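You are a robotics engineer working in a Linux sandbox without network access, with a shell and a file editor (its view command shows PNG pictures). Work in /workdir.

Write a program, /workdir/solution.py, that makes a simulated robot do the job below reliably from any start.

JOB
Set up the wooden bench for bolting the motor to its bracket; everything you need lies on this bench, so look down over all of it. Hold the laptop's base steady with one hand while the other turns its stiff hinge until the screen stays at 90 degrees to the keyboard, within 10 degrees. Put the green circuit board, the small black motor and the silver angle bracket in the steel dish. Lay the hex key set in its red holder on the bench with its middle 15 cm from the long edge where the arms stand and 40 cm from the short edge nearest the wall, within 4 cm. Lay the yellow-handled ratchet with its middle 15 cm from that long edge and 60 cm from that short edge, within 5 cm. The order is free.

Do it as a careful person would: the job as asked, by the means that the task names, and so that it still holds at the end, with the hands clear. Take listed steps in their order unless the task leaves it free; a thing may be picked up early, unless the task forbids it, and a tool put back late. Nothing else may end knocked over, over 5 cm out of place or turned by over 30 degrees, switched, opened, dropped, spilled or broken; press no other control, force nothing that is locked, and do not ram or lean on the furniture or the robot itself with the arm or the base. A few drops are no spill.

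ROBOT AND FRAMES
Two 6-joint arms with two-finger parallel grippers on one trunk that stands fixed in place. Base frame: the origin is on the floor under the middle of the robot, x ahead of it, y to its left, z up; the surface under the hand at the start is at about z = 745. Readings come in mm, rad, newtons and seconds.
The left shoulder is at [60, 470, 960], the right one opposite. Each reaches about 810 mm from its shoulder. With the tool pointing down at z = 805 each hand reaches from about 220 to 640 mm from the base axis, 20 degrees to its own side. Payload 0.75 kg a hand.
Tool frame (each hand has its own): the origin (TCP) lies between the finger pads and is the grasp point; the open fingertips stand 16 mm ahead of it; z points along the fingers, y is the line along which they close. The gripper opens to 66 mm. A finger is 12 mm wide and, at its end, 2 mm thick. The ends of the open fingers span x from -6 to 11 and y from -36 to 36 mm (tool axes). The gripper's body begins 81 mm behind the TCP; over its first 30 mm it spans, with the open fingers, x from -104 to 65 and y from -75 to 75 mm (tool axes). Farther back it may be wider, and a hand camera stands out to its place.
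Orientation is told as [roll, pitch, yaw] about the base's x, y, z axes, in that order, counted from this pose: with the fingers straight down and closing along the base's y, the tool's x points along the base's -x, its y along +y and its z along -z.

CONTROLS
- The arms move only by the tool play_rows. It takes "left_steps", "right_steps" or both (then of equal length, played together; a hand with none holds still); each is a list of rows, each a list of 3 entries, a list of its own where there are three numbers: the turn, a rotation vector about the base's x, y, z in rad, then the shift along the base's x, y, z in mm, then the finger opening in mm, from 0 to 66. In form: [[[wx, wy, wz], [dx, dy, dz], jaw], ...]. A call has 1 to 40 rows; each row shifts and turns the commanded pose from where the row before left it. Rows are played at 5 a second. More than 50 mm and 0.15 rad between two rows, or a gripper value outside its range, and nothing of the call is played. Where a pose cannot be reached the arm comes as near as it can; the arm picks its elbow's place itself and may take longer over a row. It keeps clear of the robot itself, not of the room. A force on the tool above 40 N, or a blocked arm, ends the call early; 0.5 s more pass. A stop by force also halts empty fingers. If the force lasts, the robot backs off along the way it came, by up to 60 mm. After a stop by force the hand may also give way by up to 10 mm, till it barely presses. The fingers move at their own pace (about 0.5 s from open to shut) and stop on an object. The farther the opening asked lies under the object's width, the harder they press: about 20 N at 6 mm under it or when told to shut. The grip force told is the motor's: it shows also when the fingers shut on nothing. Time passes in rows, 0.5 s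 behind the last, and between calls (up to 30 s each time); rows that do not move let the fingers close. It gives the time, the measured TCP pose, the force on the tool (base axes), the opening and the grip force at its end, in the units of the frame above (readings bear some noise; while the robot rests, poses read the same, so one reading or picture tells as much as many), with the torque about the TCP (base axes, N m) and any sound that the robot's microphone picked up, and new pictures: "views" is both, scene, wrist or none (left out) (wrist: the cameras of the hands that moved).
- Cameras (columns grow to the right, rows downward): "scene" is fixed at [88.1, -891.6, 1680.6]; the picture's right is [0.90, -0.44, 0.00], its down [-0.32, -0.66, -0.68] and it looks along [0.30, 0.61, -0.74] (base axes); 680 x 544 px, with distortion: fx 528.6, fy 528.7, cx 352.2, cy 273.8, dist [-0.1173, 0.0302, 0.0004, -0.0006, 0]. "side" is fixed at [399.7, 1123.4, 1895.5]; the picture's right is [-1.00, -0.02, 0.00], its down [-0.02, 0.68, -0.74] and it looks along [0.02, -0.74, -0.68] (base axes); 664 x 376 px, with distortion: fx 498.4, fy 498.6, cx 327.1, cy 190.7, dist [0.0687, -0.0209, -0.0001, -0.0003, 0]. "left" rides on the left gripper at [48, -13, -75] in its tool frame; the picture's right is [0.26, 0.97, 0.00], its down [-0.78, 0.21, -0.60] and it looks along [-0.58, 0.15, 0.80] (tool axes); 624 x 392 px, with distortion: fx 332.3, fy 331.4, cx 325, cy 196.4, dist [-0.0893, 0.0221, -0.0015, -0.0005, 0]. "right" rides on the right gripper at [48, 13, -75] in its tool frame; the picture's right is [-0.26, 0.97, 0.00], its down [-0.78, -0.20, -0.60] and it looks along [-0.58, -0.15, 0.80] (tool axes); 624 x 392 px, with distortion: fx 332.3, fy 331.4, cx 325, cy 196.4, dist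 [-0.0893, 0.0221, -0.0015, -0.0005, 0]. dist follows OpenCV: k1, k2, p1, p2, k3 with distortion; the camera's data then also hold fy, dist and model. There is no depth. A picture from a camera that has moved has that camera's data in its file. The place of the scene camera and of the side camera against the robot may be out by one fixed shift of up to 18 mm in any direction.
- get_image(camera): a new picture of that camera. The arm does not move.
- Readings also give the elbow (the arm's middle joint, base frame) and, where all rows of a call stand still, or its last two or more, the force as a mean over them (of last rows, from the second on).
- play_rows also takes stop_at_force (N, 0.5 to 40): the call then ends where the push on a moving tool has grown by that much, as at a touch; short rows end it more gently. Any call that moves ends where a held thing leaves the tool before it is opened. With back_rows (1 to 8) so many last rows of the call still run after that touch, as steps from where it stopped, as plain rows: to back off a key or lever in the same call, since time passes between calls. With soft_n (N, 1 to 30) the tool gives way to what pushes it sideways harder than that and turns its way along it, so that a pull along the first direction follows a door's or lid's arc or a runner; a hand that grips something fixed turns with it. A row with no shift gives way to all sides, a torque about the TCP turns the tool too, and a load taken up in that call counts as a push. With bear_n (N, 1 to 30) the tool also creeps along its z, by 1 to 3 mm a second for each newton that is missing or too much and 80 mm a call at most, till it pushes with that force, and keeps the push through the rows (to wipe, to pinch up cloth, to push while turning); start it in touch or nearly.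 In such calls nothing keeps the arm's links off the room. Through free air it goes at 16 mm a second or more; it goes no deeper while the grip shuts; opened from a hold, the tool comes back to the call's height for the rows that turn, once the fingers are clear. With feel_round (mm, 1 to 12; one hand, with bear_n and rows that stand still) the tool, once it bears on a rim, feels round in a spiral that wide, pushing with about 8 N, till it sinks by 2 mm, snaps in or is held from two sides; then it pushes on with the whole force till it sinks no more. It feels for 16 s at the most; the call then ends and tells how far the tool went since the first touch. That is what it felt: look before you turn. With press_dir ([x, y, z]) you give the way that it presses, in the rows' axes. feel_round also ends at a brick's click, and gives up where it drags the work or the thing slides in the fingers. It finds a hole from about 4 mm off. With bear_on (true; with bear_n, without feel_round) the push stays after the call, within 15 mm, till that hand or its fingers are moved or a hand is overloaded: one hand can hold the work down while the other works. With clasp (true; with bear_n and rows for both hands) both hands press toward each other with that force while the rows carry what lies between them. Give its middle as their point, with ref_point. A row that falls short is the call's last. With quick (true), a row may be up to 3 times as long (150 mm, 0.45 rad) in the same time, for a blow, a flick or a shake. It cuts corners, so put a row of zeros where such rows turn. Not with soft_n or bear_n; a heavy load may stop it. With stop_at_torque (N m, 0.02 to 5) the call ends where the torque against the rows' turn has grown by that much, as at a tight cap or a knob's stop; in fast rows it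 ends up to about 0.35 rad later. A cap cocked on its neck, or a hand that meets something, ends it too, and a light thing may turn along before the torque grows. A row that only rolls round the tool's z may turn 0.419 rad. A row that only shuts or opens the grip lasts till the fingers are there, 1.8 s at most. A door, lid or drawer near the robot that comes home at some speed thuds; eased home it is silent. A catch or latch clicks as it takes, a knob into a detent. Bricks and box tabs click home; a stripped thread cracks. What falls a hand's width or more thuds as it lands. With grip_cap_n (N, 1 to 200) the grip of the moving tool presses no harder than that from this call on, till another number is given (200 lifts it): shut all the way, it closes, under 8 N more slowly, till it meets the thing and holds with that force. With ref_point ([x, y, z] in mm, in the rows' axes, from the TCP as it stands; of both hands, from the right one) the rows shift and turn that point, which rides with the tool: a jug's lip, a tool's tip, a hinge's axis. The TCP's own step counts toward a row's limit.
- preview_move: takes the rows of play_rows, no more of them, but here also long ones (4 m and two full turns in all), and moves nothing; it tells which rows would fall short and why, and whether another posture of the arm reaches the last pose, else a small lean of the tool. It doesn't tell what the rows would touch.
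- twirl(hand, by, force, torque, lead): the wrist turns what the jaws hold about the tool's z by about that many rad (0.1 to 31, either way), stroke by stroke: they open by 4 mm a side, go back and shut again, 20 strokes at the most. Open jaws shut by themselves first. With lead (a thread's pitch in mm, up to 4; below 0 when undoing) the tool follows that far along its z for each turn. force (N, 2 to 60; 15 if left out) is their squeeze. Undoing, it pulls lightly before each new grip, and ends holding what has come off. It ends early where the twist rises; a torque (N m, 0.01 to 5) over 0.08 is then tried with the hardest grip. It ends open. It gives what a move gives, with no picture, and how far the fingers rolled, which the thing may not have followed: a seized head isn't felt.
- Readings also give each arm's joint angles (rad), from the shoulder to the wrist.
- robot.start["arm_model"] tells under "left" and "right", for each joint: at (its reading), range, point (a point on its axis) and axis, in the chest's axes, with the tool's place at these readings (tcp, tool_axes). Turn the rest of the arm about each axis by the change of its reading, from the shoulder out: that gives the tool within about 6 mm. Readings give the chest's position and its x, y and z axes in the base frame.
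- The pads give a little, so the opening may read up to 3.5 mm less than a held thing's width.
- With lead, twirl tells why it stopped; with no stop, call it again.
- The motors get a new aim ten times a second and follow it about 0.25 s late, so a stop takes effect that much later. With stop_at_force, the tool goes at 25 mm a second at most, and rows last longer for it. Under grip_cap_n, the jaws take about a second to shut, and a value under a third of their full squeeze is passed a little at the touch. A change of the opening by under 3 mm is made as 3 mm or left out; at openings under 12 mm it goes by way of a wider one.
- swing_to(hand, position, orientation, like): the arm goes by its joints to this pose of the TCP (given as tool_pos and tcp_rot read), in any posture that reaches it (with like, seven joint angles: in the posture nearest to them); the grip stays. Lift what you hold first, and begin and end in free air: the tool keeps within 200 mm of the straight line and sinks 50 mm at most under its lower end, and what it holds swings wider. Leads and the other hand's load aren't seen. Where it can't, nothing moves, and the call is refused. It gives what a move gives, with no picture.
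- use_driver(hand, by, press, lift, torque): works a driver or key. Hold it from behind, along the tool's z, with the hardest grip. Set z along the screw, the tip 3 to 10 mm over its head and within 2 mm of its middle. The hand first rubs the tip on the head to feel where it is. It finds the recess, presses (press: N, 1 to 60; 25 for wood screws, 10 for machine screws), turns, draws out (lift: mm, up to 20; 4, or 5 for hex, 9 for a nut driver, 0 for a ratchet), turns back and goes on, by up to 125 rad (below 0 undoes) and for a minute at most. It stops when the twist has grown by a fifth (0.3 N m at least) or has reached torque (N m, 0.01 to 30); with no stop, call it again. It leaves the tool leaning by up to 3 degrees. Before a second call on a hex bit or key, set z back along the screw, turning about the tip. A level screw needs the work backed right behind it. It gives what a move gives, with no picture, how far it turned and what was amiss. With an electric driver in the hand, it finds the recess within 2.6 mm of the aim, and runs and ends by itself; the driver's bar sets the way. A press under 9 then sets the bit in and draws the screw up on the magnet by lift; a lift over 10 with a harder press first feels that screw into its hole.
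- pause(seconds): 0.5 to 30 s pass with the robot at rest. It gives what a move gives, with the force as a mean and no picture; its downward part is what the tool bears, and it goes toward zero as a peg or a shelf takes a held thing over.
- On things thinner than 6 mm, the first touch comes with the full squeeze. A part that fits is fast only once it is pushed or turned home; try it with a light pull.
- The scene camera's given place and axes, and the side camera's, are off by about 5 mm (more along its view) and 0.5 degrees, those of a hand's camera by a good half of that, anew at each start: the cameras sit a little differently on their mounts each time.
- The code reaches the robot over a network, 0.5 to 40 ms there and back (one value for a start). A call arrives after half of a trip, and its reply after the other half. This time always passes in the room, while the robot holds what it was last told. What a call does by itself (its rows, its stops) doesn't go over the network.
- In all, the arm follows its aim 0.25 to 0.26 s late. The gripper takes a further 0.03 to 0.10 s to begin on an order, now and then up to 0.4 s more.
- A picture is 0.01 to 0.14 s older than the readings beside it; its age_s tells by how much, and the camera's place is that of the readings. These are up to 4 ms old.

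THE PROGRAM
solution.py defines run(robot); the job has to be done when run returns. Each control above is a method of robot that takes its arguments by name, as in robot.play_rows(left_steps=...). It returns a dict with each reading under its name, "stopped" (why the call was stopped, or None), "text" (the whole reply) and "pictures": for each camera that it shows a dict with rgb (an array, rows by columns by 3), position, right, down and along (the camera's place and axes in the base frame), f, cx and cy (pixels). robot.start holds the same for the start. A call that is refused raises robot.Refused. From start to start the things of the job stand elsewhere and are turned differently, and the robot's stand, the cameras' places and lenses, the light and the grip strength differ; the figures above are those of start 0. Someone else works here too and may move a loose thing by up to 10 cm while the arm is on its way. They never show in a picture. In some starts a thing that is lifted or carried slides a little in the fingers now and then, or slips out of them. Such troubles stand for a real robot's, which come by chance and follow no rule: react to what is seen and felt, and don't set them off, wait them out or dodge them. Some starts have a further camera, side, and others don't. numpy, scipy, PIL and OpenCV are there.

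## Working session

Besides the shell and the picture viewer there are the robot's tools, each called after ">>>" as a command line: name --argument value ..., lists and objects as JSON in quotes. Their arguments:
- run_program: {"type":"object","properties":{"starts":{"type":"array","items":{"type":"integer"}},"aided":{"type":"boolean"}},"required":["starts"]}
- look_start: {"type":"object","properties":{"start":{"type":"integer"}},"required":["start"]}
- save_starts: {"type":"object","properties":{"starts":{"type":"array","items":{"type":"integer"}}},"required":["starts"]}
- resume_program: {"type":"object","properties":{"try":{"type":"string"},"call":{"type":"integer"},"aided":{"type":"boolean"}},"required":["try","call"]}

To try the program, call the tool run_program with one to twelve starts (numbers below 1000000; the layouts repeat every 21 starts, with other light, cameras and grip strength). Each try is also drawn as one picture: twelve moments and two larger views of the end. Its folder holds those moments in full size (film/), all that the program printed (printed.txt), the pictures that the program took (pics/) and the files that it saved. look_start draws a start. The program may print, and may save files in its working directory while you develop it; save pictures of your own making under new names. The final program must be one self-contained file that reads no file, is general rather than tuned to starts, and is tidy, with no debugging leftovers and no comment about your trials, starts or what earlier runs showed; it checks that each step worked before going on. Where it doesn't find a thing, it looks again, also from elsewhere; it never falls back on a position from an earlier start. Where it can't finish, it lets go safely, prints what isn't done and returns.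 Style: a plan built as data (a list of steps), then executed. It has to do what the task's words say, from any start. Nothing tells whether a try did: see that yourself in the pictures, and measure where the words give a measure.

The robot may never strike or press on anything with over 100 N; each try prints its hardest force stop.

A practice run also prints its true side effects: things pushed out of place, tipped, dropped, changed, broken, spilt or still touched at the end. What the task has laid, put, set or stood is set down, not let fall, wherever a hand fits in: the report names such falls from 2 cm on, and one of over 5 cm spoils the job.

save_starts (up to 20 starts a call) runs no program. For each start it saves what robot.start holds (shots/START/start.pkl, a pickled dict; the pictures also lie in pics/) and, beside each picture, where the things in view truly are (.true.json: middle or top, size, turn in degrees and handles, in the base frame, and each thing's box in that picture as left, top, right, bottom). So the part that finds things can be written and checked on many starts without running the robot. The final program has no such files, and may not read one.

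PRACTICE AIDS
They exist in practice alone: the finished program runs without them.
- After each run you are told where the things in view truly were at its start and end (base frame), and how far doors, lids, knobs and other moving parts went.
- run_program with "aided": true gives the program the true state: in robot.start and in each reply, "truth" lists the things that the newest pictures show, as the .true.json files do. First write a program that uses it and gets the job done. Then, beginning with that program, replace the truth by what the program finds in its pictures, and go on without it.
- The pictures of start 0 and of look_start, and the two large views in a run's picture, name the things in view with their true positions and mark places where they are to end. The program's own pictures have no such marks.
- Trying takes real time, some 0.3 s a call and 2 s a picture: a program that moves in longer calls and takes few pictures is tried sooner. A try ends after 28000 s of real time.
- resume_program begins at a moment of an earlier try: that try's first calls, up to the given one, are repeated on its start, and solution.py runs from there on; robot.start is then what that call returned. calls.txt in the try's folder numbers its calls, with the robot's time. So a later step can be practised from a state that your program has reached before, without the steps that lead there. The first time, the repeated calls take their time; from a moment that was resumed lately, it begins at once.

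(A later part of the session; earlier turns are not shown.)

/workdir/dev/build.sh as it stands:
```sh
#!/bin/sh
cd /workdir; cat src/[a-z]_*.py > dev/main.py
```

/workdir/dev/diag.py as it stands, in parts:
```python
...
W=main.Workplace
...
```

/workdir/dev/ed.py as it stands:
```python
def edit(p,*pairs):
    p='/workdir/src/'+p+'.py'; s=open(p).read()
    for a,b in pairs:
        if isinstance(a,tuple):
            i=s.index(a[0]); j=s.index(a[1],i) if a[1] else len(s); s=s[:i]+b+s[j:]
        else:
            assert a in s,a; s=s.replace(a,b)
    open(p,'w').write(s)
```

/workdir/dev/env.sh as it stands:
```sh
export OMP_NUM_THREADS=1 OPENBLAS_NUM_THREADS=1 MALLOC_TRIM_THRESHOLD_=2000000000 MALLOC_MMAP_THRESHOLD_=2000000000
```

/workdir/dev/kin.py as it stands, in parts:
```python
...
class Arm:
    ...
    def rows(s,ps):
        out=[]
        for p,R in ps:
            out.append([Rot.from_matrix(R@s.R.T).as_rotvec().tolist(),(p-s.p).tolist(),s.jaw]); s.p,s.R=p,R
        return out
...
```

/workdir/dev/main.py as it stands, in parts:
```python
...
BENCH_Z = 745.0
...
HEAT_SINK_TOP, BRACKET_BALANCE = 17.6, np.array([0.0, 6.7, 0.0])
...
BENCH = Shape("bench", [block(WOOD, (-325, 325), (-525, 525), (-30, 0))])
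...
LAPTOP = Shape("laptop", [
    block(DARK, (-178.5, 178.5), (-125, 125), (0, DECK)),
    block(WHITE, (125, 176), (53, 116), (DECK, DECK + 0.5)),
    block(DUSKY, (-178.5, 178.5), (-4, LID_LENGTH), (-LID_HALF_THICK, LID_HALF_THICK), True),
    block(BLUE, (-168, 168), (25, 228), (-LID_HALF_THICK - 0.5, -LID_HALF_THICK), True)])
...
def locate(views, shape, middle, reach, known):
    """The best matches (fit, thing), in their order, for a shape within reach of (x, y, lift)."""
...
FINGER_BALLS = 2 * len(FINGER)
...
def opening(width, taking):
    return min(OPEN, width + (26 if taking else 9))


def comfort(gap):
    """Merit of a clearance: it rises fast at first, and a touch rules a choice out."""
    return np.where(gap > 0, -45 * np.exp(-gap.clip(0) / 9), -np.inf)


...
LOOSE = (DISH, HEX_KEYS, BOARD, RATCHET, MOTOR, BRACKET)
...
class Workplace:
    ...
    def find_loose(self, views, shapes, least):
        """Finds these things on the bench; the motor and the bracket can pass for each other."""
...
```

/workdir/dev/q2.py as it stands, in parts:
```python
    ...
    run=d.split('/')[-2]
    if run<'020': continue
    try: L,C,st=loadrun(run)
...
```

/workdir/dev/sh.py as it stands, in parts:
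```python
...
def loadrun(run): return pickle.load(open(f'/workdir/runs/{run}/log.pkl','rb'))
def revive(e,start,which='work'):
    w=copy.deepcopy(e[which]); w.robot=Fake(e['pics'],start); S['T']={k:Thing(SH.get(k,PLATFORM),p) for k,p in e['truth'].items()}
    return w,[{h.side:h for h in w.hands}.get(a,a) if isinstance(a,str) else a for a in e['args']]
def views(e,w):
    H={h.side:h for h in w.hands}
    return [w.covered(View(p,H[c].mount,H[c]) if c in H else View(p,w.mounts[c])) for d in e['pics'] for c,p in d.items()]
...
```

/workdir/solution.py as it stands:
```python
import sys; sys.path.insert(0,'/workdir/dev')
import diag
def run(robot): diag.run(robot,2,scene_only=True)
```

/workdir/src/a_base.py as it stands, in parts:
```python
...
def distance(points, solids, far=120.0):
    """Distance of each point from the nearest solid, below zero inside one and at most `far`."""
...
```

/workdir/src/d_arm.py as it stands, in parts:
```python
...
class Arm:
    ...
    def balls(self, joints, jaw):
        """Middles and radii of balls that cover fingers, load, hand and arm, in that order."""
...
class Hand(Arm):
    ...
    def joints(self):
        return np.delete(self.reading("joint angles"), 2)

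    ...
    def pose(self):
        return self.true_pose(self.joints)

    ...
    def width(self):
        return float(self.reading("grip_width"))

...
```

>>> run_program --starts '[326,328,329,330,331,333,334,335,336,337,338,339]' --aided true

```text
start 326: the program ran to its end; ended at 480 s after 172 calls; force stops 0; side effects: none; picture: runs/035_start326/film.png
truly, at the start (base frame, mm): laptop middle [612.0, -245.0, 754.0], turned -87.0 degrees; laptop lid middle [415.0, -254.0, 857.0], turned to 130.3 degrees (shut 0.0, open 135.0); driver board middle [310.0, -30.0, 754.0], turned -83.0 degrees; steel parts dish middle [418.0, 280.0, 767.0], turned -170.0 degrees; stepper motor middle [385.0, -174.0, 774.0], turned -113.0 degrees; angle bracket middle [395.0, -84.0, 760.0], turned -139.0 degrees; hex key set middle [317.0, 124.0, 759.0], turned -109.0 degrees; packing bench top [475.0, -125.0, 745.0], turned -90.0 degrees; ratchet middle [306.0, -402.0, 761.0], turned -30.0 degrees
truly, at the end (base frame, mm): laptop middle [612.0, -245.0, 754.0], turned -87.0 degrees; laptop lid middle [495.0, -250.0, 886.0], turned to 88.2 degrees (shut 0.0, open 135.0); driver board middle [421.0, 289.0, 758.0], turned 1.0 degrees; steel parts dish middle [419.0, 281.0, 767.0], turned -170.0 degrees; stepper motor middle [419.0, 250.0, 779.0], turned 179.0 degrees; angle bracket middle [425.0, 297.0, 782.0], turned 90.0 degrees; hex key set middle [303.0, -7.0, 759.0], turned -90.0 degrees; packing bench top [475.0, -125.0, 745.0], turned -90.0 degrees; ratchet middle [303.0, -200.0, 761.0], turned 59.0 degrees
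truly, parts that move: laptop lid turns from 0 (shut) to 135 (open) degrees: 130.3 at the start, 88.2 to 130.6 on the way, 88.2 at the end; laptop power button slides from 0 (shut) to 2 (open) mm: -0 at the start, -0 to -0 on the way, -0 at the end
[172 471s] end; cpu 159 wall 1018

start 328: the program ran to its end; ended at 448 s after 169 calls; force stops 0; side effects: none; picture: runs/035_start328/film.png
truly, at the start (base frame, mm): laptop middle [670.0, -123.0, 754.0], turned -180.0 degrees; laptop lid middle [669.0, 74.0, 857.0], turned to 130.3 degrees (shut 0.0, open 135.0); driver board middle [380.0, -45.0, 754.0], turned -33.0 degrees; steel parts dish middle [497.0, 333.0, 767.0], turned 29.0 degrees; stepper motor middle [425.0, -254.0, 774.0], turned -109.0 degrees; angle bracket middle [371.0, -160.0, 760.0], turned 53.0 degrees; hex key set middle [296.0, 308.0, 759.0], turned -52.0 degrees; packing bench top [525.0, -75.0, 745.0], turned -90.0 degrees; ratchet middle [406.0, -389.0, 761.0], turned 172.0 degrees
truly, at the end (base frame, mm): laptop middle [670.0, -123.0, 754.0], turned -180.0 degrees; laptop lid middle [669.0, -2.0, 886.0], turned to 90.4 degrees (shut 0.0, open 135.0); driver board middle [488.0, 337.0, 758.0], turned 89.0 degrees; steel parts dish middle [497.0, 336.0, 767.0], turned 29.0 degrees; stepper motor middle [526.0, 335.0, 779.0], turned 1.0 degrees; angle bracket middle [476.0, 337.0, 782.0], turned -180.0 degrees; hex key set middle [351.0, 46.0, 759.0], turned 75.0 degrees; packing bench top [525.0, -75.0, 745.0], turned -90.0 degrees; ratchet middle [355.0, -153.0, 761.0], turned -45.0 degrees
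truly, parts that move: laptop lid turns from 0 (shut) to 135 (open) degrees: 130.3 at the start, 90.4 to 130.6 on the way, 90.4 at the end; laptop power button slides from 0 (shut) to 2 (open) mm: -0 at the start, -0 to -0 on the way, -0 at the end
[169 439s] end; cpu 141 wall 916

start 329: the program ran to its end; ended at 459 s after 148 calls; force stops 0; side effects: none; picture: runs/035_start329/film.png
truly, at the start (base frame, mm): laptop middle [647.0, -150.0, 754.0], turned 164.0 degrees; laptop lid middle [700.0, 39.0, 857.0], turned to 130.3 degrees (shut 0.0, open 135.0); driver board middle [374.0, -22.0, 754.0], turned -23.0 degrees; steel parts dish middle [466.0, 281.0, 767.0], turned 49.0 degrees; stepper motor middle [362.0, -281.0, 774.0], turned 150.0 degrees; angle bracket middle [277.0, -66.0, 760.0], turned -110.0 degrees; hex key set middle [241.0, 354.0, 759.0], turned 70.0 degrees; packing bench top [475.0, -75.0, 745.0], turned -90.0 degrees; ratchet middle [348.0, -497.0, 761.0], turned 82.0 degrees
truly, at the end (base frame, mm): laptop middle [647.0, -150.0, 754.0], turned 164.0 degrees; laptop lid middle [681.0, -30.0, 886.0], turned to 91.8 degrees (shut 0.0, open 135.0); driver board middle [458.0, 289.0, 759.0], turned -134.0 degrees; steel parts dish middle [466.0, 281.0, 767.0], turned 50.0 degrees; stepper motor middle [485.0, 259.0, 779.0], turned -46.0 degrees; angle bracket middle [458.0, 292.0, 784.0], turned 44.0 degrees; hex key set middle [306.0, 48.0, 759.0], turned 86.0 degrees; packing bench top [475.0, -75.0, 745.0], turned -90.0 degrees; ratchet middle [306.0, -152.0, 761.0], turned -60.0 degrees
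truly, parts that move: laptop lid turns from 0 (shut) to 135 (open) degrees: 130.3 at the start, 91.8 to 130.7 on the way, 91.8 at the end; laptop power button slides from 0 (shut) to 2 (open) mm: -0 at the start, -0 to -0 on the way, -0 at the end
[50 185s] !! put the motor in the dish: the motor lies otherwise than planned
[148 450s] end; cpu 190 wall 1091

start 330: the program ran to its end; ended at 397 s after 151 calls; force stops 1, the hardest at 40 N; side effects: none; picture: runs/035_start330/film.png
truly, at the start (base frame, mm): laptop middle [687.0, -221.0, 754.0], turned -91.0 degrees; laptop lid middle [490.0, -217.0, 857.0], turned to 130.3 degrees (shut 0.0, open 135.0); driver board middle [490.0, -123.0, 754.0], turned -77.0 degrees; steel parts dish middle [592.0, 113.0, 767.0], turned -5.0 degrees; stepper motor middle [343.0, -184.0, 774.0], turned -77.0 degrees; angle bracket middle [375.0, -18.0, 760.0], turned 22.0 degrees; hex key set middle [228.0, 27.0, 759.0], turned -76.0 degrees; packing bench top [525.0, -175.0, 745.0], turned -90.0 degrees; ratchet middle [406.0, -514.0, 761.0], turned 38.0 degrees
truly, at the end (base frame, mm): laptop middle [687.0, -221.0, 754.0], turned -91.0 degrees; laptop lid middle [560.0, -219.0, 886.0], turned to 93.1 degrees (shut 0.0, open 135.0); driver board middle [605.0, 110.0, 758.0], turned -87.0 degrees; steel parts dish middle [596.0, 110.0, 767.0], turned 0.0 degrees; stepper motor middle [567.0, 108.0, 779.0], turned 1.0 degrees; angle bracket middle [629.0, 105.0, 780.0], turned -3.0 degrees; hex key set middle [353.0, -46.0, 759.0], turned -86.0 degrees; packing bench top [525.0, -175.0, 745.0], turned -90.0 degrees; ratchet middle [353.0, -254.0, 761.0], turned -45.0 degrees
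truly, parts that move: laptop lid turns from 0 (shut) to 135 (open) degrees: 130.3 at the start, 93.1 to 130.5 on the way, 93.1 at the end; laptop power button slides from 0 (shut) to 2 (open) mm: -0 at the start, -0 to -0 on the way, -0 at the end
[151 388s] end; cpu 139 wall 875

start 331: the program ran to its end; ended at 450 s after 151 calls; force stops 0; side effects: none; picture: runs/035_start331/film.png
truly, at the start (base frame, mm): laptop middle [634.0, -66.0, 754.0], turned -8.0 degrees; laptop lid middle [608.0, -261.0, 857.0], turned to 130.3 degrees (shut 0.0, open 135.0); driver board middle [356.0, 105.0, 754.0], turned -30.0 degrees; steel parts dish middle [441.0, 320.0, 767.0], turned 70.0 degrees; stepper motor middle [286.0, -231.0, 774.0], turned 9.0 degrees; angle bracket middle [252.0, 11.0, 760.0], turned -9.0 degrees; hex key set middle [252.0, 293.0, 759.0], turned -114.0 degrees; packing bench top [475.0, -25.0, 745.0], turned -90.0 degrees; ratchet middle [438.0, -414.0, 761.0], turned 122.0 degrees; laptop power button middle [472.0, -145.0, 764.0], slid to -0.0 (shut 0.0, open 2.0)
truly, at the end (base frame, mm): laptop middle [634.0, -66.0, 754.0], turned -8.0 degrees; laptop lid middle [619.0, -181.0, 886.0], turned to 87.4 degrees (shut 0.0, open 135.0); driver board middle [436.0, 325.0, 758.0], turned -5.0 degrees; steel parts dish middle [435.0, 316.0, 767.0], turned 69.0 degrees; stepper motor middle [432.0, 288.0, 779.0], turned -95.0 degrees; angle bracket middle [427.0, 332.0, 782.0], turned -93.0 degrees; hex key set middle [307.0, 103.0, 759.0], turned -121.0 degrees; packing bench top [475.0, -25.0, 745.0], turned -90.0 degrees; ratchet middle [310.0, -94.0, 761.0], turned -118.0 degrees
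truly, parts that move: laptop lid turns from 0 (shut) to 135 (open) degrees: 130.3 at the start, 87.4 to 131.2 on the way, 87.4 at the end; laptop power button slides from 0 (shut) to 2 (open) mm: -0 at the start, -0 to -0 on the way, -0 at the end
[151 442s] end; cpu 187 wall 1044

start 333: the program ran to its end; ended at 501 s after 173 calls; force stops 1, the hardest at 40 N; side effects: none; picture: runs/035_start333/film.png
truly, at the start (base frame, mm): laptop middle [646.0, -160.0, 754.0], turned -82.0 degrees; laptop lid middle [451.0, -187.0, 857.0], turned to 130.3 degrees (shut 0.0, open 135.0); driver board middle [368.0, -15.0, 754.0], turned 27.0 degrees; steel parts dish middle [443.0, 271.0, 767.0], turned -123.0 degrees; stepper motor middle [313.0, -101.0, 774.0], turned 20.0 degrees; angle bracket middle [382.0, -103.0, 760.0], turned -53.0 degrees; hex key set middle [289.0, 177.0, 759.0], turned -91.0 degrees; ratchet middle [320.0, -318.0, 761.0], turned 5.0 degrees
truly, at the end (base frame, mm): laptop middle [646.0, -160.0, 754.0], turned -82.0 degrees; laptop lid middle [522.0, -177.0, 886.0], turned to 92.3 degrees (shut 0.0, open 135.0); driver board middle [433.0, 262.0, 758.0], turned 151.0 degrees; steel parts dish middle [438.0, 270.0, 767.0], turned -122.0 degrees; stepper motor middle [455.0, 292.0, 779.0], turned 150.0 degrees; angle bracket middle [440.0, 247.0, 782.0], turned 60.0 degrees; hex key set middle [301.0, 7.0, 759.0], turned -90.0 degrees; packing bench top [475.0, -125.0, 745.0], turned -90.0 degrees; ratchet middle [307.0, -191.0, 761.0], turned 60.0 degrees
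truly, parts that move: laptop lid turns from 0 (shut) to 135 (open) degrees: 130.3 at the start, 92.2 to 130.5 on the way, 92.3 at the end; laptop power button slides from 0 (shut) to 2 (open) mm: -0 at the start, -0 to -0 on the way, -0 at the end
[57 185s] !! put the motor in the dish: what the left hand held has slipped
[90 264s] !! put the angle bracket in the dish: the angle bracket lies otherwise than planned
[120 334s] !! lay the hex key set at its place: what the left hand held has slipped
[173 493s] end; cpu 203 wall 1148

start 334: the program ran to its end; ended at 575 s after 189 calls; force stops 0; side effects: none; picture: runs/035_start334/film.png
truly, at the start (base frame, mm): laptop middle [630.0, -130.0, 754.0], turned -90.0 degrees; laptop lid middle [433.0, -130.0, 857.0], turned to 130.3 degrees (shut 0.0, open 135.0); driver board middle [255.0, -15.0, 754.0], turned -142.0 degrees; steel parts dish middle [436.0, 175.0, 767.0], turned 72.0 degrees; stepper motor middle [288.0, -230.0, 774.0], turned -69.0 degrees; angle bracket middle [455.0, 2.0, 760.0], turned 9.0 degrees; hex key set middle [247.0, 189.0, 759.0], turned 111.0 degrees; packing bench top [525.0, -125.0, 745.0], turned -90.0 degrees; ratchet middle [340.0, -420.0, 761.0], turned -98.0 degrees
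truly, at the end (base frame, mm): laptop middle [630.0, -130.0, 754.0], turned -90.0 degrees; laptop lid middle [501.0, -130.0, 886.0], turned to 94.0 degrees (shut 0.0, open 135.0); driver board middle [427.0, 178.0, 758.0], turned -119.0 degrees; steel parts dish middle [436.0, 174.0, 767.0], turned 72.0 degrees; stepper motor middle [461.0, 158.0, 779.0], turned -120.0 degrees; angle bracket middle [408.0, 193.0, 779.0], turned 59.0 degrees; hex key set middle [339.0, 4.0, 759.0], turned -86.0 degrees; packing bench top [525.0, -125.0, 745.0], turned -90.0 degrees; ratchet middle [332.0, -206.0, 761.0], turned -45.0 degrees
truly, parts that move: laptop lid turns from 0 (shut) to 135 (open) degrees: 130.3 at the start, 93.9 to 130.5 on the way, 94 at the end; laptop power button slides from 0 (shut) to 2 (open) mm: -0 at the start, -0 to -0 on the way, -0 at the end
[42 176s] !! put the circuit board in the dish: what the left hand held has slipped
[147 422s] !! put the angle bracket in the dish: the angle bracket is not to be seen in the dish
[189 567s] end; cpu 246 wall 1192

start 335: the program ran to its end; ended at 474 s after 168 calls; force stops 0; side effects: none; picture: runs/035_start335/film.png
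truly, at the start (base frame, mm): laptop middle [668.0, -114.0, 754.0], turned -72.0 degrees; laptop lid middle [481.0, -174.0, 857.0], turned to 130.3 degrees (shut 0.0, open 135.0); driver board middle [345.0, 40.0, 754.0], turned -51.0 degrees; steel parts dish middle [455.0, 218.0, 767.0], turned 115.0 degrees; stepper motor middle [223.0, -161.0, 774.0], turned -87.0 degrees; angle bracket middle [309.0, -174.0, 760.0], turned 141.0 degrees; hex key set middle [294.0, 307.0, 759.0], turned -5.0 degrees; packing bench top [475.0, -125.0, 745.0], turned -90.0 degrees; ratchet middle [390.0, -429.0, 761.0], turned 33.0 degrees
truly, at the end (base frame, mm): laptop middle [668.0, -114.0, 754.0], turned -72.0 degrees; laptop lid middle [556.0, -150.0, 887.0], turned to 88.5 degrees (shut 0.0, open 135.0); driver board middle [456.0, 205.0, 758.0], turned 1.0 degrees; steel parts dish middle [456.0, 215.0, 767.0], turned 114.0 degrees; stepper motor middle [453.0, 244.0, 779.0], turned 91.0 degrees; angle bracket middle [459.0, 193.0, 782.0], turned 91.0 degrees; hex key set middle [308.0, -5.0, 759.0], turned -90.0 degrees; packing bench top [475.0, -125.0, 745.0], turned -90.0 degrees; ratchet middle [309.0, -199.0, 761.0], turned -61.0 degrees
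truly, parts that move: laptop lid turns from 0 (shut) to 135 (open) degrees: 130.3 at the start, 88.5 to 130.5 on the way, 88.5 at the end; laptop power button slides from 0 (shut) to 2 (open) mm: -0 at the start, -0 to -0 on the way, -0 at the end
[168 464s] end; cpu 193 wall 1096

start 336: the program ran to its end; ended at 507 s after 182 calls; force stops 0; side effects: none; picture: runs/035_start336/film.png
truly, at the start (base frame, mm): laptop middle [671.0, -146.0, 754.0], turned -78.0 degrees; laptop lid middle [479.0, -188.0, 857.0], turned to 130.3 degrees (shut 0.0, open 135.0); driver board middle [365.0, 43.0, 754.0], turned -126.0 degrees; steel parts dish middle [535.0, 221.0, 767.0], turned -14.0 degrees; stepper motor middle [417.0, -145.0, 774.0], turned 14.0 degrees; angle bracket middle [470.0, -75.0, 760.0], turned 93.0 degrees; hex key set middle [251.0, 92.0, 759.0], turned -9.0 degrees; packing bench top [525.0, -75.0, 745.0], turned -90.0 degrees; ratchet middle [410.0, -452.0, 761.0], turned 154.0 degrees
truly, at the end (base frame, mm): laptop middle [671.0, -146.0, 754.0], turned -78.0 degrees; laptop lid middle [547.0, -173.0, 886.0], turned to 93.2 degrees (shut 0.0, open 135.0); driver board middle [527.0, 213.0, 758.0], turned 149.0 degrees; steel parts dish middle [533.0, 221.0, 767.0], turned -14.0 degrees; stepper motor middle [552.0, 244.0, 779.0], turned -123.0 degrees; angle bracket middle [519.0, 190.0, 779.0], turned 152.0 degrees; hex key set middle [351.0, 41.0, 759.0], turned 104.0 degrees; packing bench top [525.0, -75.0, 745.0], turned -90.0 degrees; ratchet middle [352.0, -151.0, 761.0], turned -44.0 degrees
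truly, parts that move: laptop lid turns from 0 (shut) to 135 (open) degrees: 130.3 at the start, 93.2 to 130.5 on the way, 93.2 at the end; laptop power button slides from 0 (shut) to 2 (open) mm: -0 at the start, -0 to -0 on the way, -0 at the end
[70 232s] !! put the motor in the dish: the motor lies otherwise than planned
[74 238s] !! put the motor in the dish: the motor lies otherwise than planned
[95 286s] !! put the angle bracket in the dish: no way to reach the angle bracket and its place
[182 495s] end; cpu 182 wall 1065

start 337: the program ran to its end; ended at 550 s after 192 calls; force stops 0; side effects: none; picture: runs/035_start337/film.png
truly, at the start (base frame, mm): laptop middle [671.0, -120.0, 754.0], turned -124.0 degrees; laptop lid middle [508.0, -10.0, 857.0], turned to 130.3 degrees (shut 0.0, open 135.0); driver board middle [367.0, 38.0, 754.0], turned -120.0 degrees; steel parts dish middle [566.0, 217.0, 767.0], turned -175.0 degrees; stepper motor middle [276.0, -322.0, 774.0], turned -157.0 degrees; angle bracket middle [263.0, -99.0, 760.0], turned -153.0 degrees; hex key set middle [362.0, 302.0, 759.0], turned 55.0 degrees; packing bench top [525.0, -125.0, 745.0], turned -90.0 degrees; ratchet middle [356.0, -417.0, 761.0], turned 74.0 degrees
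truly, at the end (base frame, mm): laptop middle [671.0, -120.0, 754.0], turned -124.0 degrees; laptop lid middle [574.0, -54.0, 887.0], turned to 88.5 degrees (shut 0.0, open 135.0); driver board middle [556.0, 217.0, 758.0], turned -90.0 degrees; steel parts dish middle [568.0, 217.0, 767.0], turned -175.0 degrees; stepper motor middle [596.0, 216.0, 780.0], turned -180.0 degrees; angle bracket middle [553.0, 220.0, 782.0], turned 90.0 degrees; hex key set middle [356.0, -2.0, 759.0], turned 60.0 degrees; packing bench top [525.0, -125.0, 745.0], turned -90.0 degrees; ratchet middle [353.0, -198.0, 761.0], turned 134.0 degrees
truly, parts that move: laptop lid turns from 0 (shut) to 135 (open) degrees: 130.3 at the start, 88.5 to 130.5 on the way, 88.5 at the end; laptop power button slides from 0 (shut) to 2 (open) mm: -0 at the start, -0 to -0 on the way, -0 at the end
[32 139s] !! put the circuit board in the dish: the circuit board lies otherwise than planned
[54 193s] !! put the motor in the dish: the motor lies otherwise than planned
[141 377s] !! lay the hex key set at its place: what the left hand held has slipped
[192 540s] end; cpu 210 wall 1222

start 338: the program ran to its end; ended at 544 s after 199 calls; force stops 0; side effects: none; picture: runs/035_start338/film.png
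truly, at the start (base frame, mm): laptop middle [715.0, -204.0, 754.0], turned -94.0 degrees; laptop lid middle [519.0, -191.0, 857.0], turned to 130.3 degrees (shut 0.0, open 135.0); driver board middle [357.0, -182.0, 754.0], turned 80.0 degrees; steel parts dish middle [553.0, 153.0, 767.0], turned 111.0 degrees; stepper motor middle [450.0, -321.0, 774.0], turned 113.0 degrees; angle bracket middle [505.0, -254.0, 760.0], turned 92.0 degrees; hex key set middle [343.0, 40.0, 759.0], turned -52.0 degrees; ratchet middle [325.0, -471.0, 761.0], turned 165.0 degrees
truly, at the end (base frame, mm): laptop middle [715.0, -204.0, 754.0], turned -94.0 degrees; laptop lid middle [590.0, -196.0, 886.0], turned to 91.9 degrees (shut 0.0, open 135.0); driver board middle [542.0, 154.0, 758.0], turned -88.0 degrees; steel parts dish middle [553.0, 153.0, 767.0], turned 111.0 degrees; stepper motor middle [579.0, 157.0, 779.0], turned -91.0 degrees; angle bracket middle [531.0, 152.0, 782.0], turned 1.0 degrees; hex key set middle [396.0, -106.0, 759.0], turned -75.0 degrees; packing bench top [575.0, -225.0, 745.0], turned -90.0 degrees; ratchet middle [396.0, -303.0, 761.0], turned -150.0 degrees
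truly, parts that move: laptop lid turns from 0 (shut) to 135 (open) degrees: 130.3 at the start, 91.9 to 130.5 on the way, 91.9 at the end; laptop power button slides from 0 (shut) to 2 (open) mm: -0 at the start, -0 to -0 on the way, -0 at the end
[136 374s] !! put the angle bracket in the dish: the angle bracket lies otherwise than planned
[199 536s] end; cpu 202 wall 1165

start 339: the program did not end by itself; ended at 407 s after 146 calls; force stops 0; side effects: none; picture: runs/035_start339/film.png
truly, at the start (base frame, mm): laptop middle [695.0, -172.0, 754.0], turned -8.0 degrees; laptop lid middle [667.0, -367.0, 857.0], turned to 130.3 degrees (shut 0.0, open 135.0); driver board middle [402.0, 41.0, 754.0], turned -158.0 degrees; steel parts dish middle [391.0, 235.0, 767.0], turned -157.0 degrees; stepper motor middle [459.0, -267.0, 774.0], turned 68.0 degrees; angle bracket middle [450.0, -91.0, 760.0], turned -25.0 degrees; hex key set middle [274.0, 43.0, 759.0], turned -154.0 degrees; packing bench top [525.0, -125.0, 745.0], turned -90.0 degrees; ratchet middle [475.0, -532.0, 761.0], turned -70.0 degrees; laptop power button middle [532.0, -250.0, 764.0], slid to -0.0 (shut 0.0, open 2.0)
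truly, at the end (base frame, mm): laptop middle [695.0, -172.0, 754.0], turned -8.0 degrees; laptop lid middle [679.0, -285.0, 886.0], turned to 86.8 degrees (shut 0.0, open 135.0); driver board middle [379.0, 232.0, 758.0], turned 106.0 degrees; steel parts dish middle [390.0, 234.0, 767.0], turned -157.0 degrees; stepper motor middle [420.0, 238.0, 779.0], turned -76.0 degrees; angle bracket middle [357.0, 223.0, 779.0], turned 109.0 degrees; hex key set middle [356.0, 0.0, 759.0], turned -60.0 degrees; packing bench top [525.0, -125.0, 745.0], turned -90.0 degrees; ratchet middle [475.0, -532.0, 761.0], turned -70.0 degrees; laptop power button middle [532.0, -250.0, 764.0], slid to -0.0 (shut 0.0, open 2.0)
truly, parts that move: laptop lid turns from 0 (shut) to 135 (open) degrees: 130.3 at the start, 86.8 to 130.6 on the way, 86.8 at the end; laptop power button slides from 0 (shut) to 2 (open) mm: -0 at the start, -0 to -0 on the way, -0 at the end
[127 362s] !! put the angle bracket in the dish: the angle bracket is not to be seen in the dish
```

```bash
cd /workdir && cp dev/main.py solution.py; ls -la runs/035_start339; cat runs/035_start339/printed.txt; tail -5 runs/035_start339/calls.txt | cut -c1-200; free -m; cat /sys/fs/cgroup/memory.events /sys/fs/cgroup/memory.max /sys/fs/cgroup/memory.peak 2>/dev/null; dmesg 2>/dev/null | tail -3; df -h /workdir | tail -1
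```

```text
total 1292
drwxr-xr-x   4 agent agent    4096 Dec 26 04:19 .
drwxr-xr-x 168 agent agent    4096 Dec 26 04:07 ..
-rw-r--r--   1 agent agent    3081 Jan  1  1970 calls.txt
drwxr-xr-x   2 agent agent    4096 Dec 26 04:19 film
-rw-r--r--   1 agent agent 1294182 Jan  1  1970 film.png
drwxr-xr-x   2 agent agent    4096 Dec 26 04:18 pics
-rw-r--r--   1 agent agent      97 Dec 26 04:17 printed.txt
-rw-r--r--   1 agent agent     108 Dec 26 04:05 solution.py
[127 362s] !! put the angle bracket in the dish: the angle bracket is not to be seen in the dish
142 401.4 s play_rows
143 403.5 s play_rows
144 405.6 s play_rows
145 407.0 s play_rows
146 407.0 s get_image
               total        used        free      shared  buff/cache   available
Mem:            3984         359        3371          13         492        3625
Swap:              0           0           0
/dev/vda        252G   17G   65G  21% /
```

View /workdir/runs/035_start339/film.png

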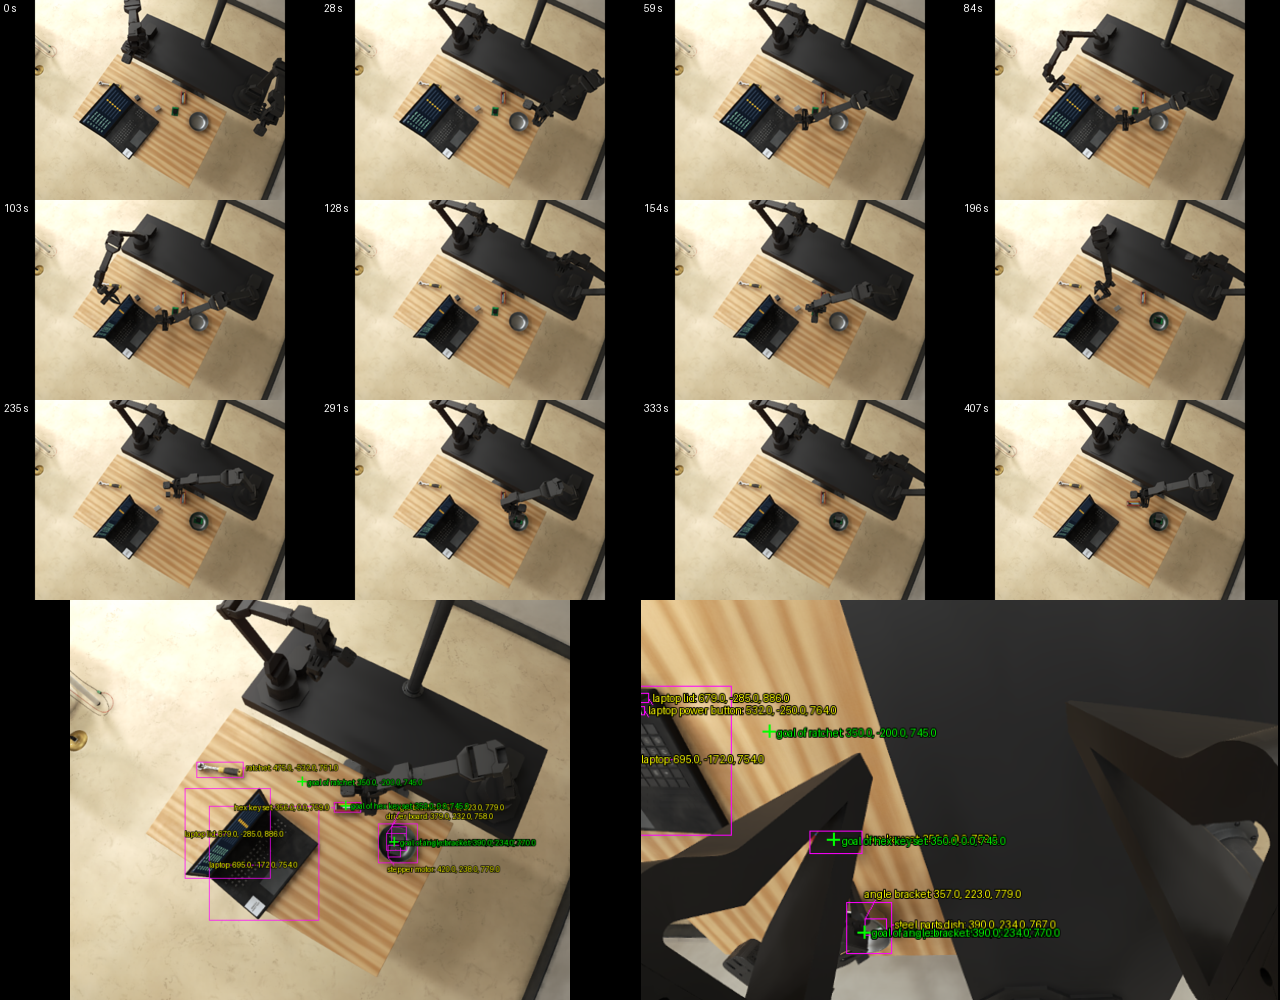

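```bash
cd /workdir && grep -A14 "move angle bracket.*final" runs/035_start334/log.txt | cut -c1-170 | tail -32; . dev/env.sh; cd dev; sed -i "s/if run<'020': continue/if run<(sys.argv[1:] or ['020'])[0]: continue/" q2.py; python q2.py 034 | grep angle
```

```text
[111 324s] move angle bracket left final lean 40 roll 0 [409. 183.  22.] 420
[113 331s]   inspect l bra:-19,2,1° m 1.51 s 0.49 J[-1.8 -0.1 -0.7  4.4  1.7 -3.4] B[-15.   4.  -5.]
[115 334s]   inspect l bra:-18,3,0° m 1.52 s 0.49 J[-1.7 -0.2 -0.6  4.4  1.7 -3.5] B[-15.   4.  -4.]
[121 345s]  took w 1.8 off [-0.   0.1  0.9]
[123 351s]   inspect l dis:-18,1,0° m 0.95 s 0.83 J[-1.7 -0.1 -0.8  4.3  1.7 -3.3] B[-14.   5.  -4.]
[131 364s]   inspect l dis:-18,1,0° m 1.51 s 0.85 J[-1.8 -0.1 -0.8  4.2  1.7 -3.3] B[-13.   5.  -4.]
[135 374s]   calibrate l 0.53 J[-1.7 -0.  -0.6  4.3  1.8 -3.2] B[-12.   5.  -4.] [-0.6  0.6 -1.1] ben:-24,-2,-0°!! lap:-22,2,0°,lid93/94!!
[138 384s]   calibrate r 0.53 J[ 0.4  1.1 -0.6  0.2  1.8 -2. ] B[ 3.  0. -0.] [-0.6 -1.8 -1.1] ben:-24,-2,-0°!! lap:-22,2,0°,lid93/94!!
[138 384s] loose 3 angle bracket:none
[141 399s]   calibrate l 0.61 J[-1.7  0.  -0.6  4.4  1.8 -3.2] B[-12.   4.  -3.] [-0.6  0.6 -1.1] ben:-24,-2,-0°!! lap:-23,2,0°,lid93/94!!
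[144 410s]   calibrate r 0.54 J[ 0.5  1.2 -0.7  0.2  1.8 -2.1] B[ 3. -0. -0.] [-0.6 -1.8 -1.1] ben:-24,-2,-0°!! lap:-23,3,0°,lid93/94!!
[144 410s] loose 5 angle bracket:none
[147 422s]   inspect l dis:-19,1,0° m 1.50 s 0.86 J[-1.7 -0.1 -0.6  4.3  1.9 -3.2] B[-12.   4.  -3.]
[147 422s] !! put the angle bracket in the dish: the angle bracket is not to be seen in the dish
[147 422s] move hex key set left final lean 29 roll -11 [326.  -1.   0.] 270
034_start317 angle b lean 27 high 7 z 782.0 tilt 0 motor 37 est 40 rel 90 bracket at 6,-8
034_start319 angle b lean 0 high 3 z 783.0 tilt 30 motor 39 est 40 rel -90 bracket at 4,-22
034_start321 angle b lean 14 high 7 z 779.0 tilt 29 motor 39 est 35 rel -90 bracket at 4,-24
034_start325 angle b lean 14 high -0 z 784.0 tilt 3 motor 40 est 35 rel -90 bracket at 3,-12
034_start327 angle b lean 0 high 1 z 784.0 tilt 3 motor 38 est 37 rel -90 bracket at 5,-9
035_start326 angle b lean 14 high 2 z 782.0 tilt 0 motor 39 est 37 rel -90 bracket at 4,-7
035_start328 angle b lean 0 high 2 z 782.0 tilt 0 motor 39 est 40 rel -90 bracket at -0,-11
035_start329 angle b lean 14 high 0 z 784.0 tilt 4 motor 41 est 39 rel 180 bracket at -2,-1
035_start330 angle b lean 27 high 1 z 780.0 tilt 28 motor 39 est 42 rel -90 bracket at 6,-24
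035_start331 angle b lean 14 high -4 z 782.0 tilt 0 motor 37 est 37 rel 90 bracket at -9,-6
035_start333 angle b lean 27 high -5 z 782.0 tilt 0 motor 37 est 37 rel 90 bracket at -13,-10
035_start335 angle b lean 0 high 1 z 782.0 tilt 0 motor 39 est 36 rel 90 bracket at 3,-12
035_start336 angle b lean 14 high 2 z 779.0 tilt 38 motor 39 est 41 rel 0 bracket at -6,-24
035_start337 angle b lean 0 high 1 z 782.0 tilt 0 motor 40 est 37 rel -180 bracket at -3,-3
035_start338 angle b lean 40 high 0 z 782.0 tilt 0 motor 38 est 39 rel 90 bracket at 2,-10
```

```bash
cd /workdir/dev && . ./env.sh && python - <<'E'
from ed import edit
edit('f_moves',
("spots = [-3, -10 * side, HEAT_SINK_TOP]","spots = [-3, -8 * side, HEAT_SINK_TOP]"),
(("    if solids and ok.any():\n","    return merit\n\n\ndef room_for"),"""    for batch in np.array_split(np.flatnonzero(ok), 1 + ok.sum() // 500) if solids and ok.any() else []:
        middles, radii = arm.balls(joints[batch], opening(ways.width.max(), taking))
        above = (middles[..., 2] - radii)[..., FINGER_BALLS:].min((1, 2)) - BENCH_Z
        gap = (distance(middles, solids, 90) - radii).min((1, 2))
        merit[rows[batch], columns[batch]] += comfort(np.minimum(gap, above))
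"""))
E
cd /workdir && sh dev/build.sh && cd dev && cat > mem.py <<'E'
from sh import *
import tracemalloc, main, dry, functools
tracemalloc.start(); PK={}
def watch(o,n):
    f=getattr(o,n)
    def g(*a,**k):
        tracemalloc.reset_peak(); c=tracemalloc.get_traced_memory()[0]
        try: return f(*a,**k)
        finally: PK[n]=max(PK.get(n,0),(tracemalloc.get_traced_memory()[1]-c)//2**20)
    setattr(o,n,g)
for n in('rate','room_for','plan_lid','plan_slide','search','finger_contrast'): watch(main,n)
watch(Arm,'route'); watch(Belief,'align'); watch(Belief,'fit'); watch(diag.W,'overview')
for s in (3,17): dry.dry(s)
print(PK)
L,C,st=loadrun('035_start334')
for e in L[:8]:
    w,a=revive(e,st)
    if e['call'] in('calibrate','measure','inspect'): getattr(diag.W,e['call'])(w,*a)
e=[e for e in L if e['call']=='calibrate'][1]; w,a=revive(e,st,'after'); vs=[]
for x in L[:4]:
    if x['call']!='measure': vs+=views(x,w)
main.locate(vs,BENCH,(540,0,0),(200,350),[]); main.locate(vs,LAPTOP,w[BENCH].pose[:3],(350,520),[w[BENCH]]); diag.W.find_loose(w,vs,list(LOOSE),.4)
print(PK)
E
timeout 560 python mem.py
```

```text
3 boa:L0 mot:R40 mot:L14 bra:L40 set:L14 rat:R0 | z [119  75 138 131  65  72] len 1581 over 0 rows 868 cpu 31
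17 boa:L14 bra:L0 slid laptop left 68 lean 35 [ 0.5  0.2 -0.8] slid laptop left 54 lean 20 [ 0.3  0.2 -0.9] boa:L0 mot:L27 bra:L0 set:L27 slid ratchet right 70 lean 44 [ 0.7  0.1 -0.7] rat:R27 | z [ 66  72 131 136 128  63  64] len 1648 over 0 rows 1215 cpu 82
{'plan_lid': 27, 'route': 34, 'rate': 63, 'room_for': 22, 'plan_slide': 39}Traceback (most recent call last):
  File "/workdir/dev/mem.py", line 18, in <module>
    if e['call'] in('calibrate','measure','inspect'): getattr(diag.W,e['call'])(w,*a)
                                                      ~~~~~~~~~~~~~~~~~~~~~~~~~^^^^^^
  File "/workdir/dev/main.py", line 1392, in calibrate
    refined_hits, fresh_hits = hits(refined), hits(fresh)
                               ~~~~^^^^^^^^^
  File "/workdir/dev/main.py", line 1384, in hits
    belief.align([view], known, known)
    ~~~~~~~~~~~~^^^^^^^^^^^^^^^^^^^^^^
  File "/workdir/dev/mem.py", line 8, in g
    try: return f(*a,**k)
                ~^^^^^^^^
  File "/workdir/dev/main.py", line 524, in align
    seen = outlines(views, things, among)
  File "/workdir/dev/main.py", line 463, in outlines
    every = [Outline(view, thing, among) for view in views for thing in things]
             ~~~~~~~^^^^^^^^^^^^^^^^^^^^
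  File "/workdir/dev/main.py", line 409, in __init__
    eye, _ = view.camera()
             ^^^^^^^^^^^
AttributeError: 'NoneType' object has no attribute 'camera'
```

```bash
cd /workdir/dev && . ./env.sh && sed -i 's/import tracemalloc, main, dry, functools/import tracemalloc, main/; /^for s in (3,17)/d' mem.py && timeout 560 python mem.py && cd .. && cp dev/main.py solution.py && cp dev/main.py dev/solution_036.py && awk 'length>112' solution.py | wc -l
```

```text
{}
{'search': 75, 'fit': 14, 'finger_contrast': 131, 'align': 28}
0
```

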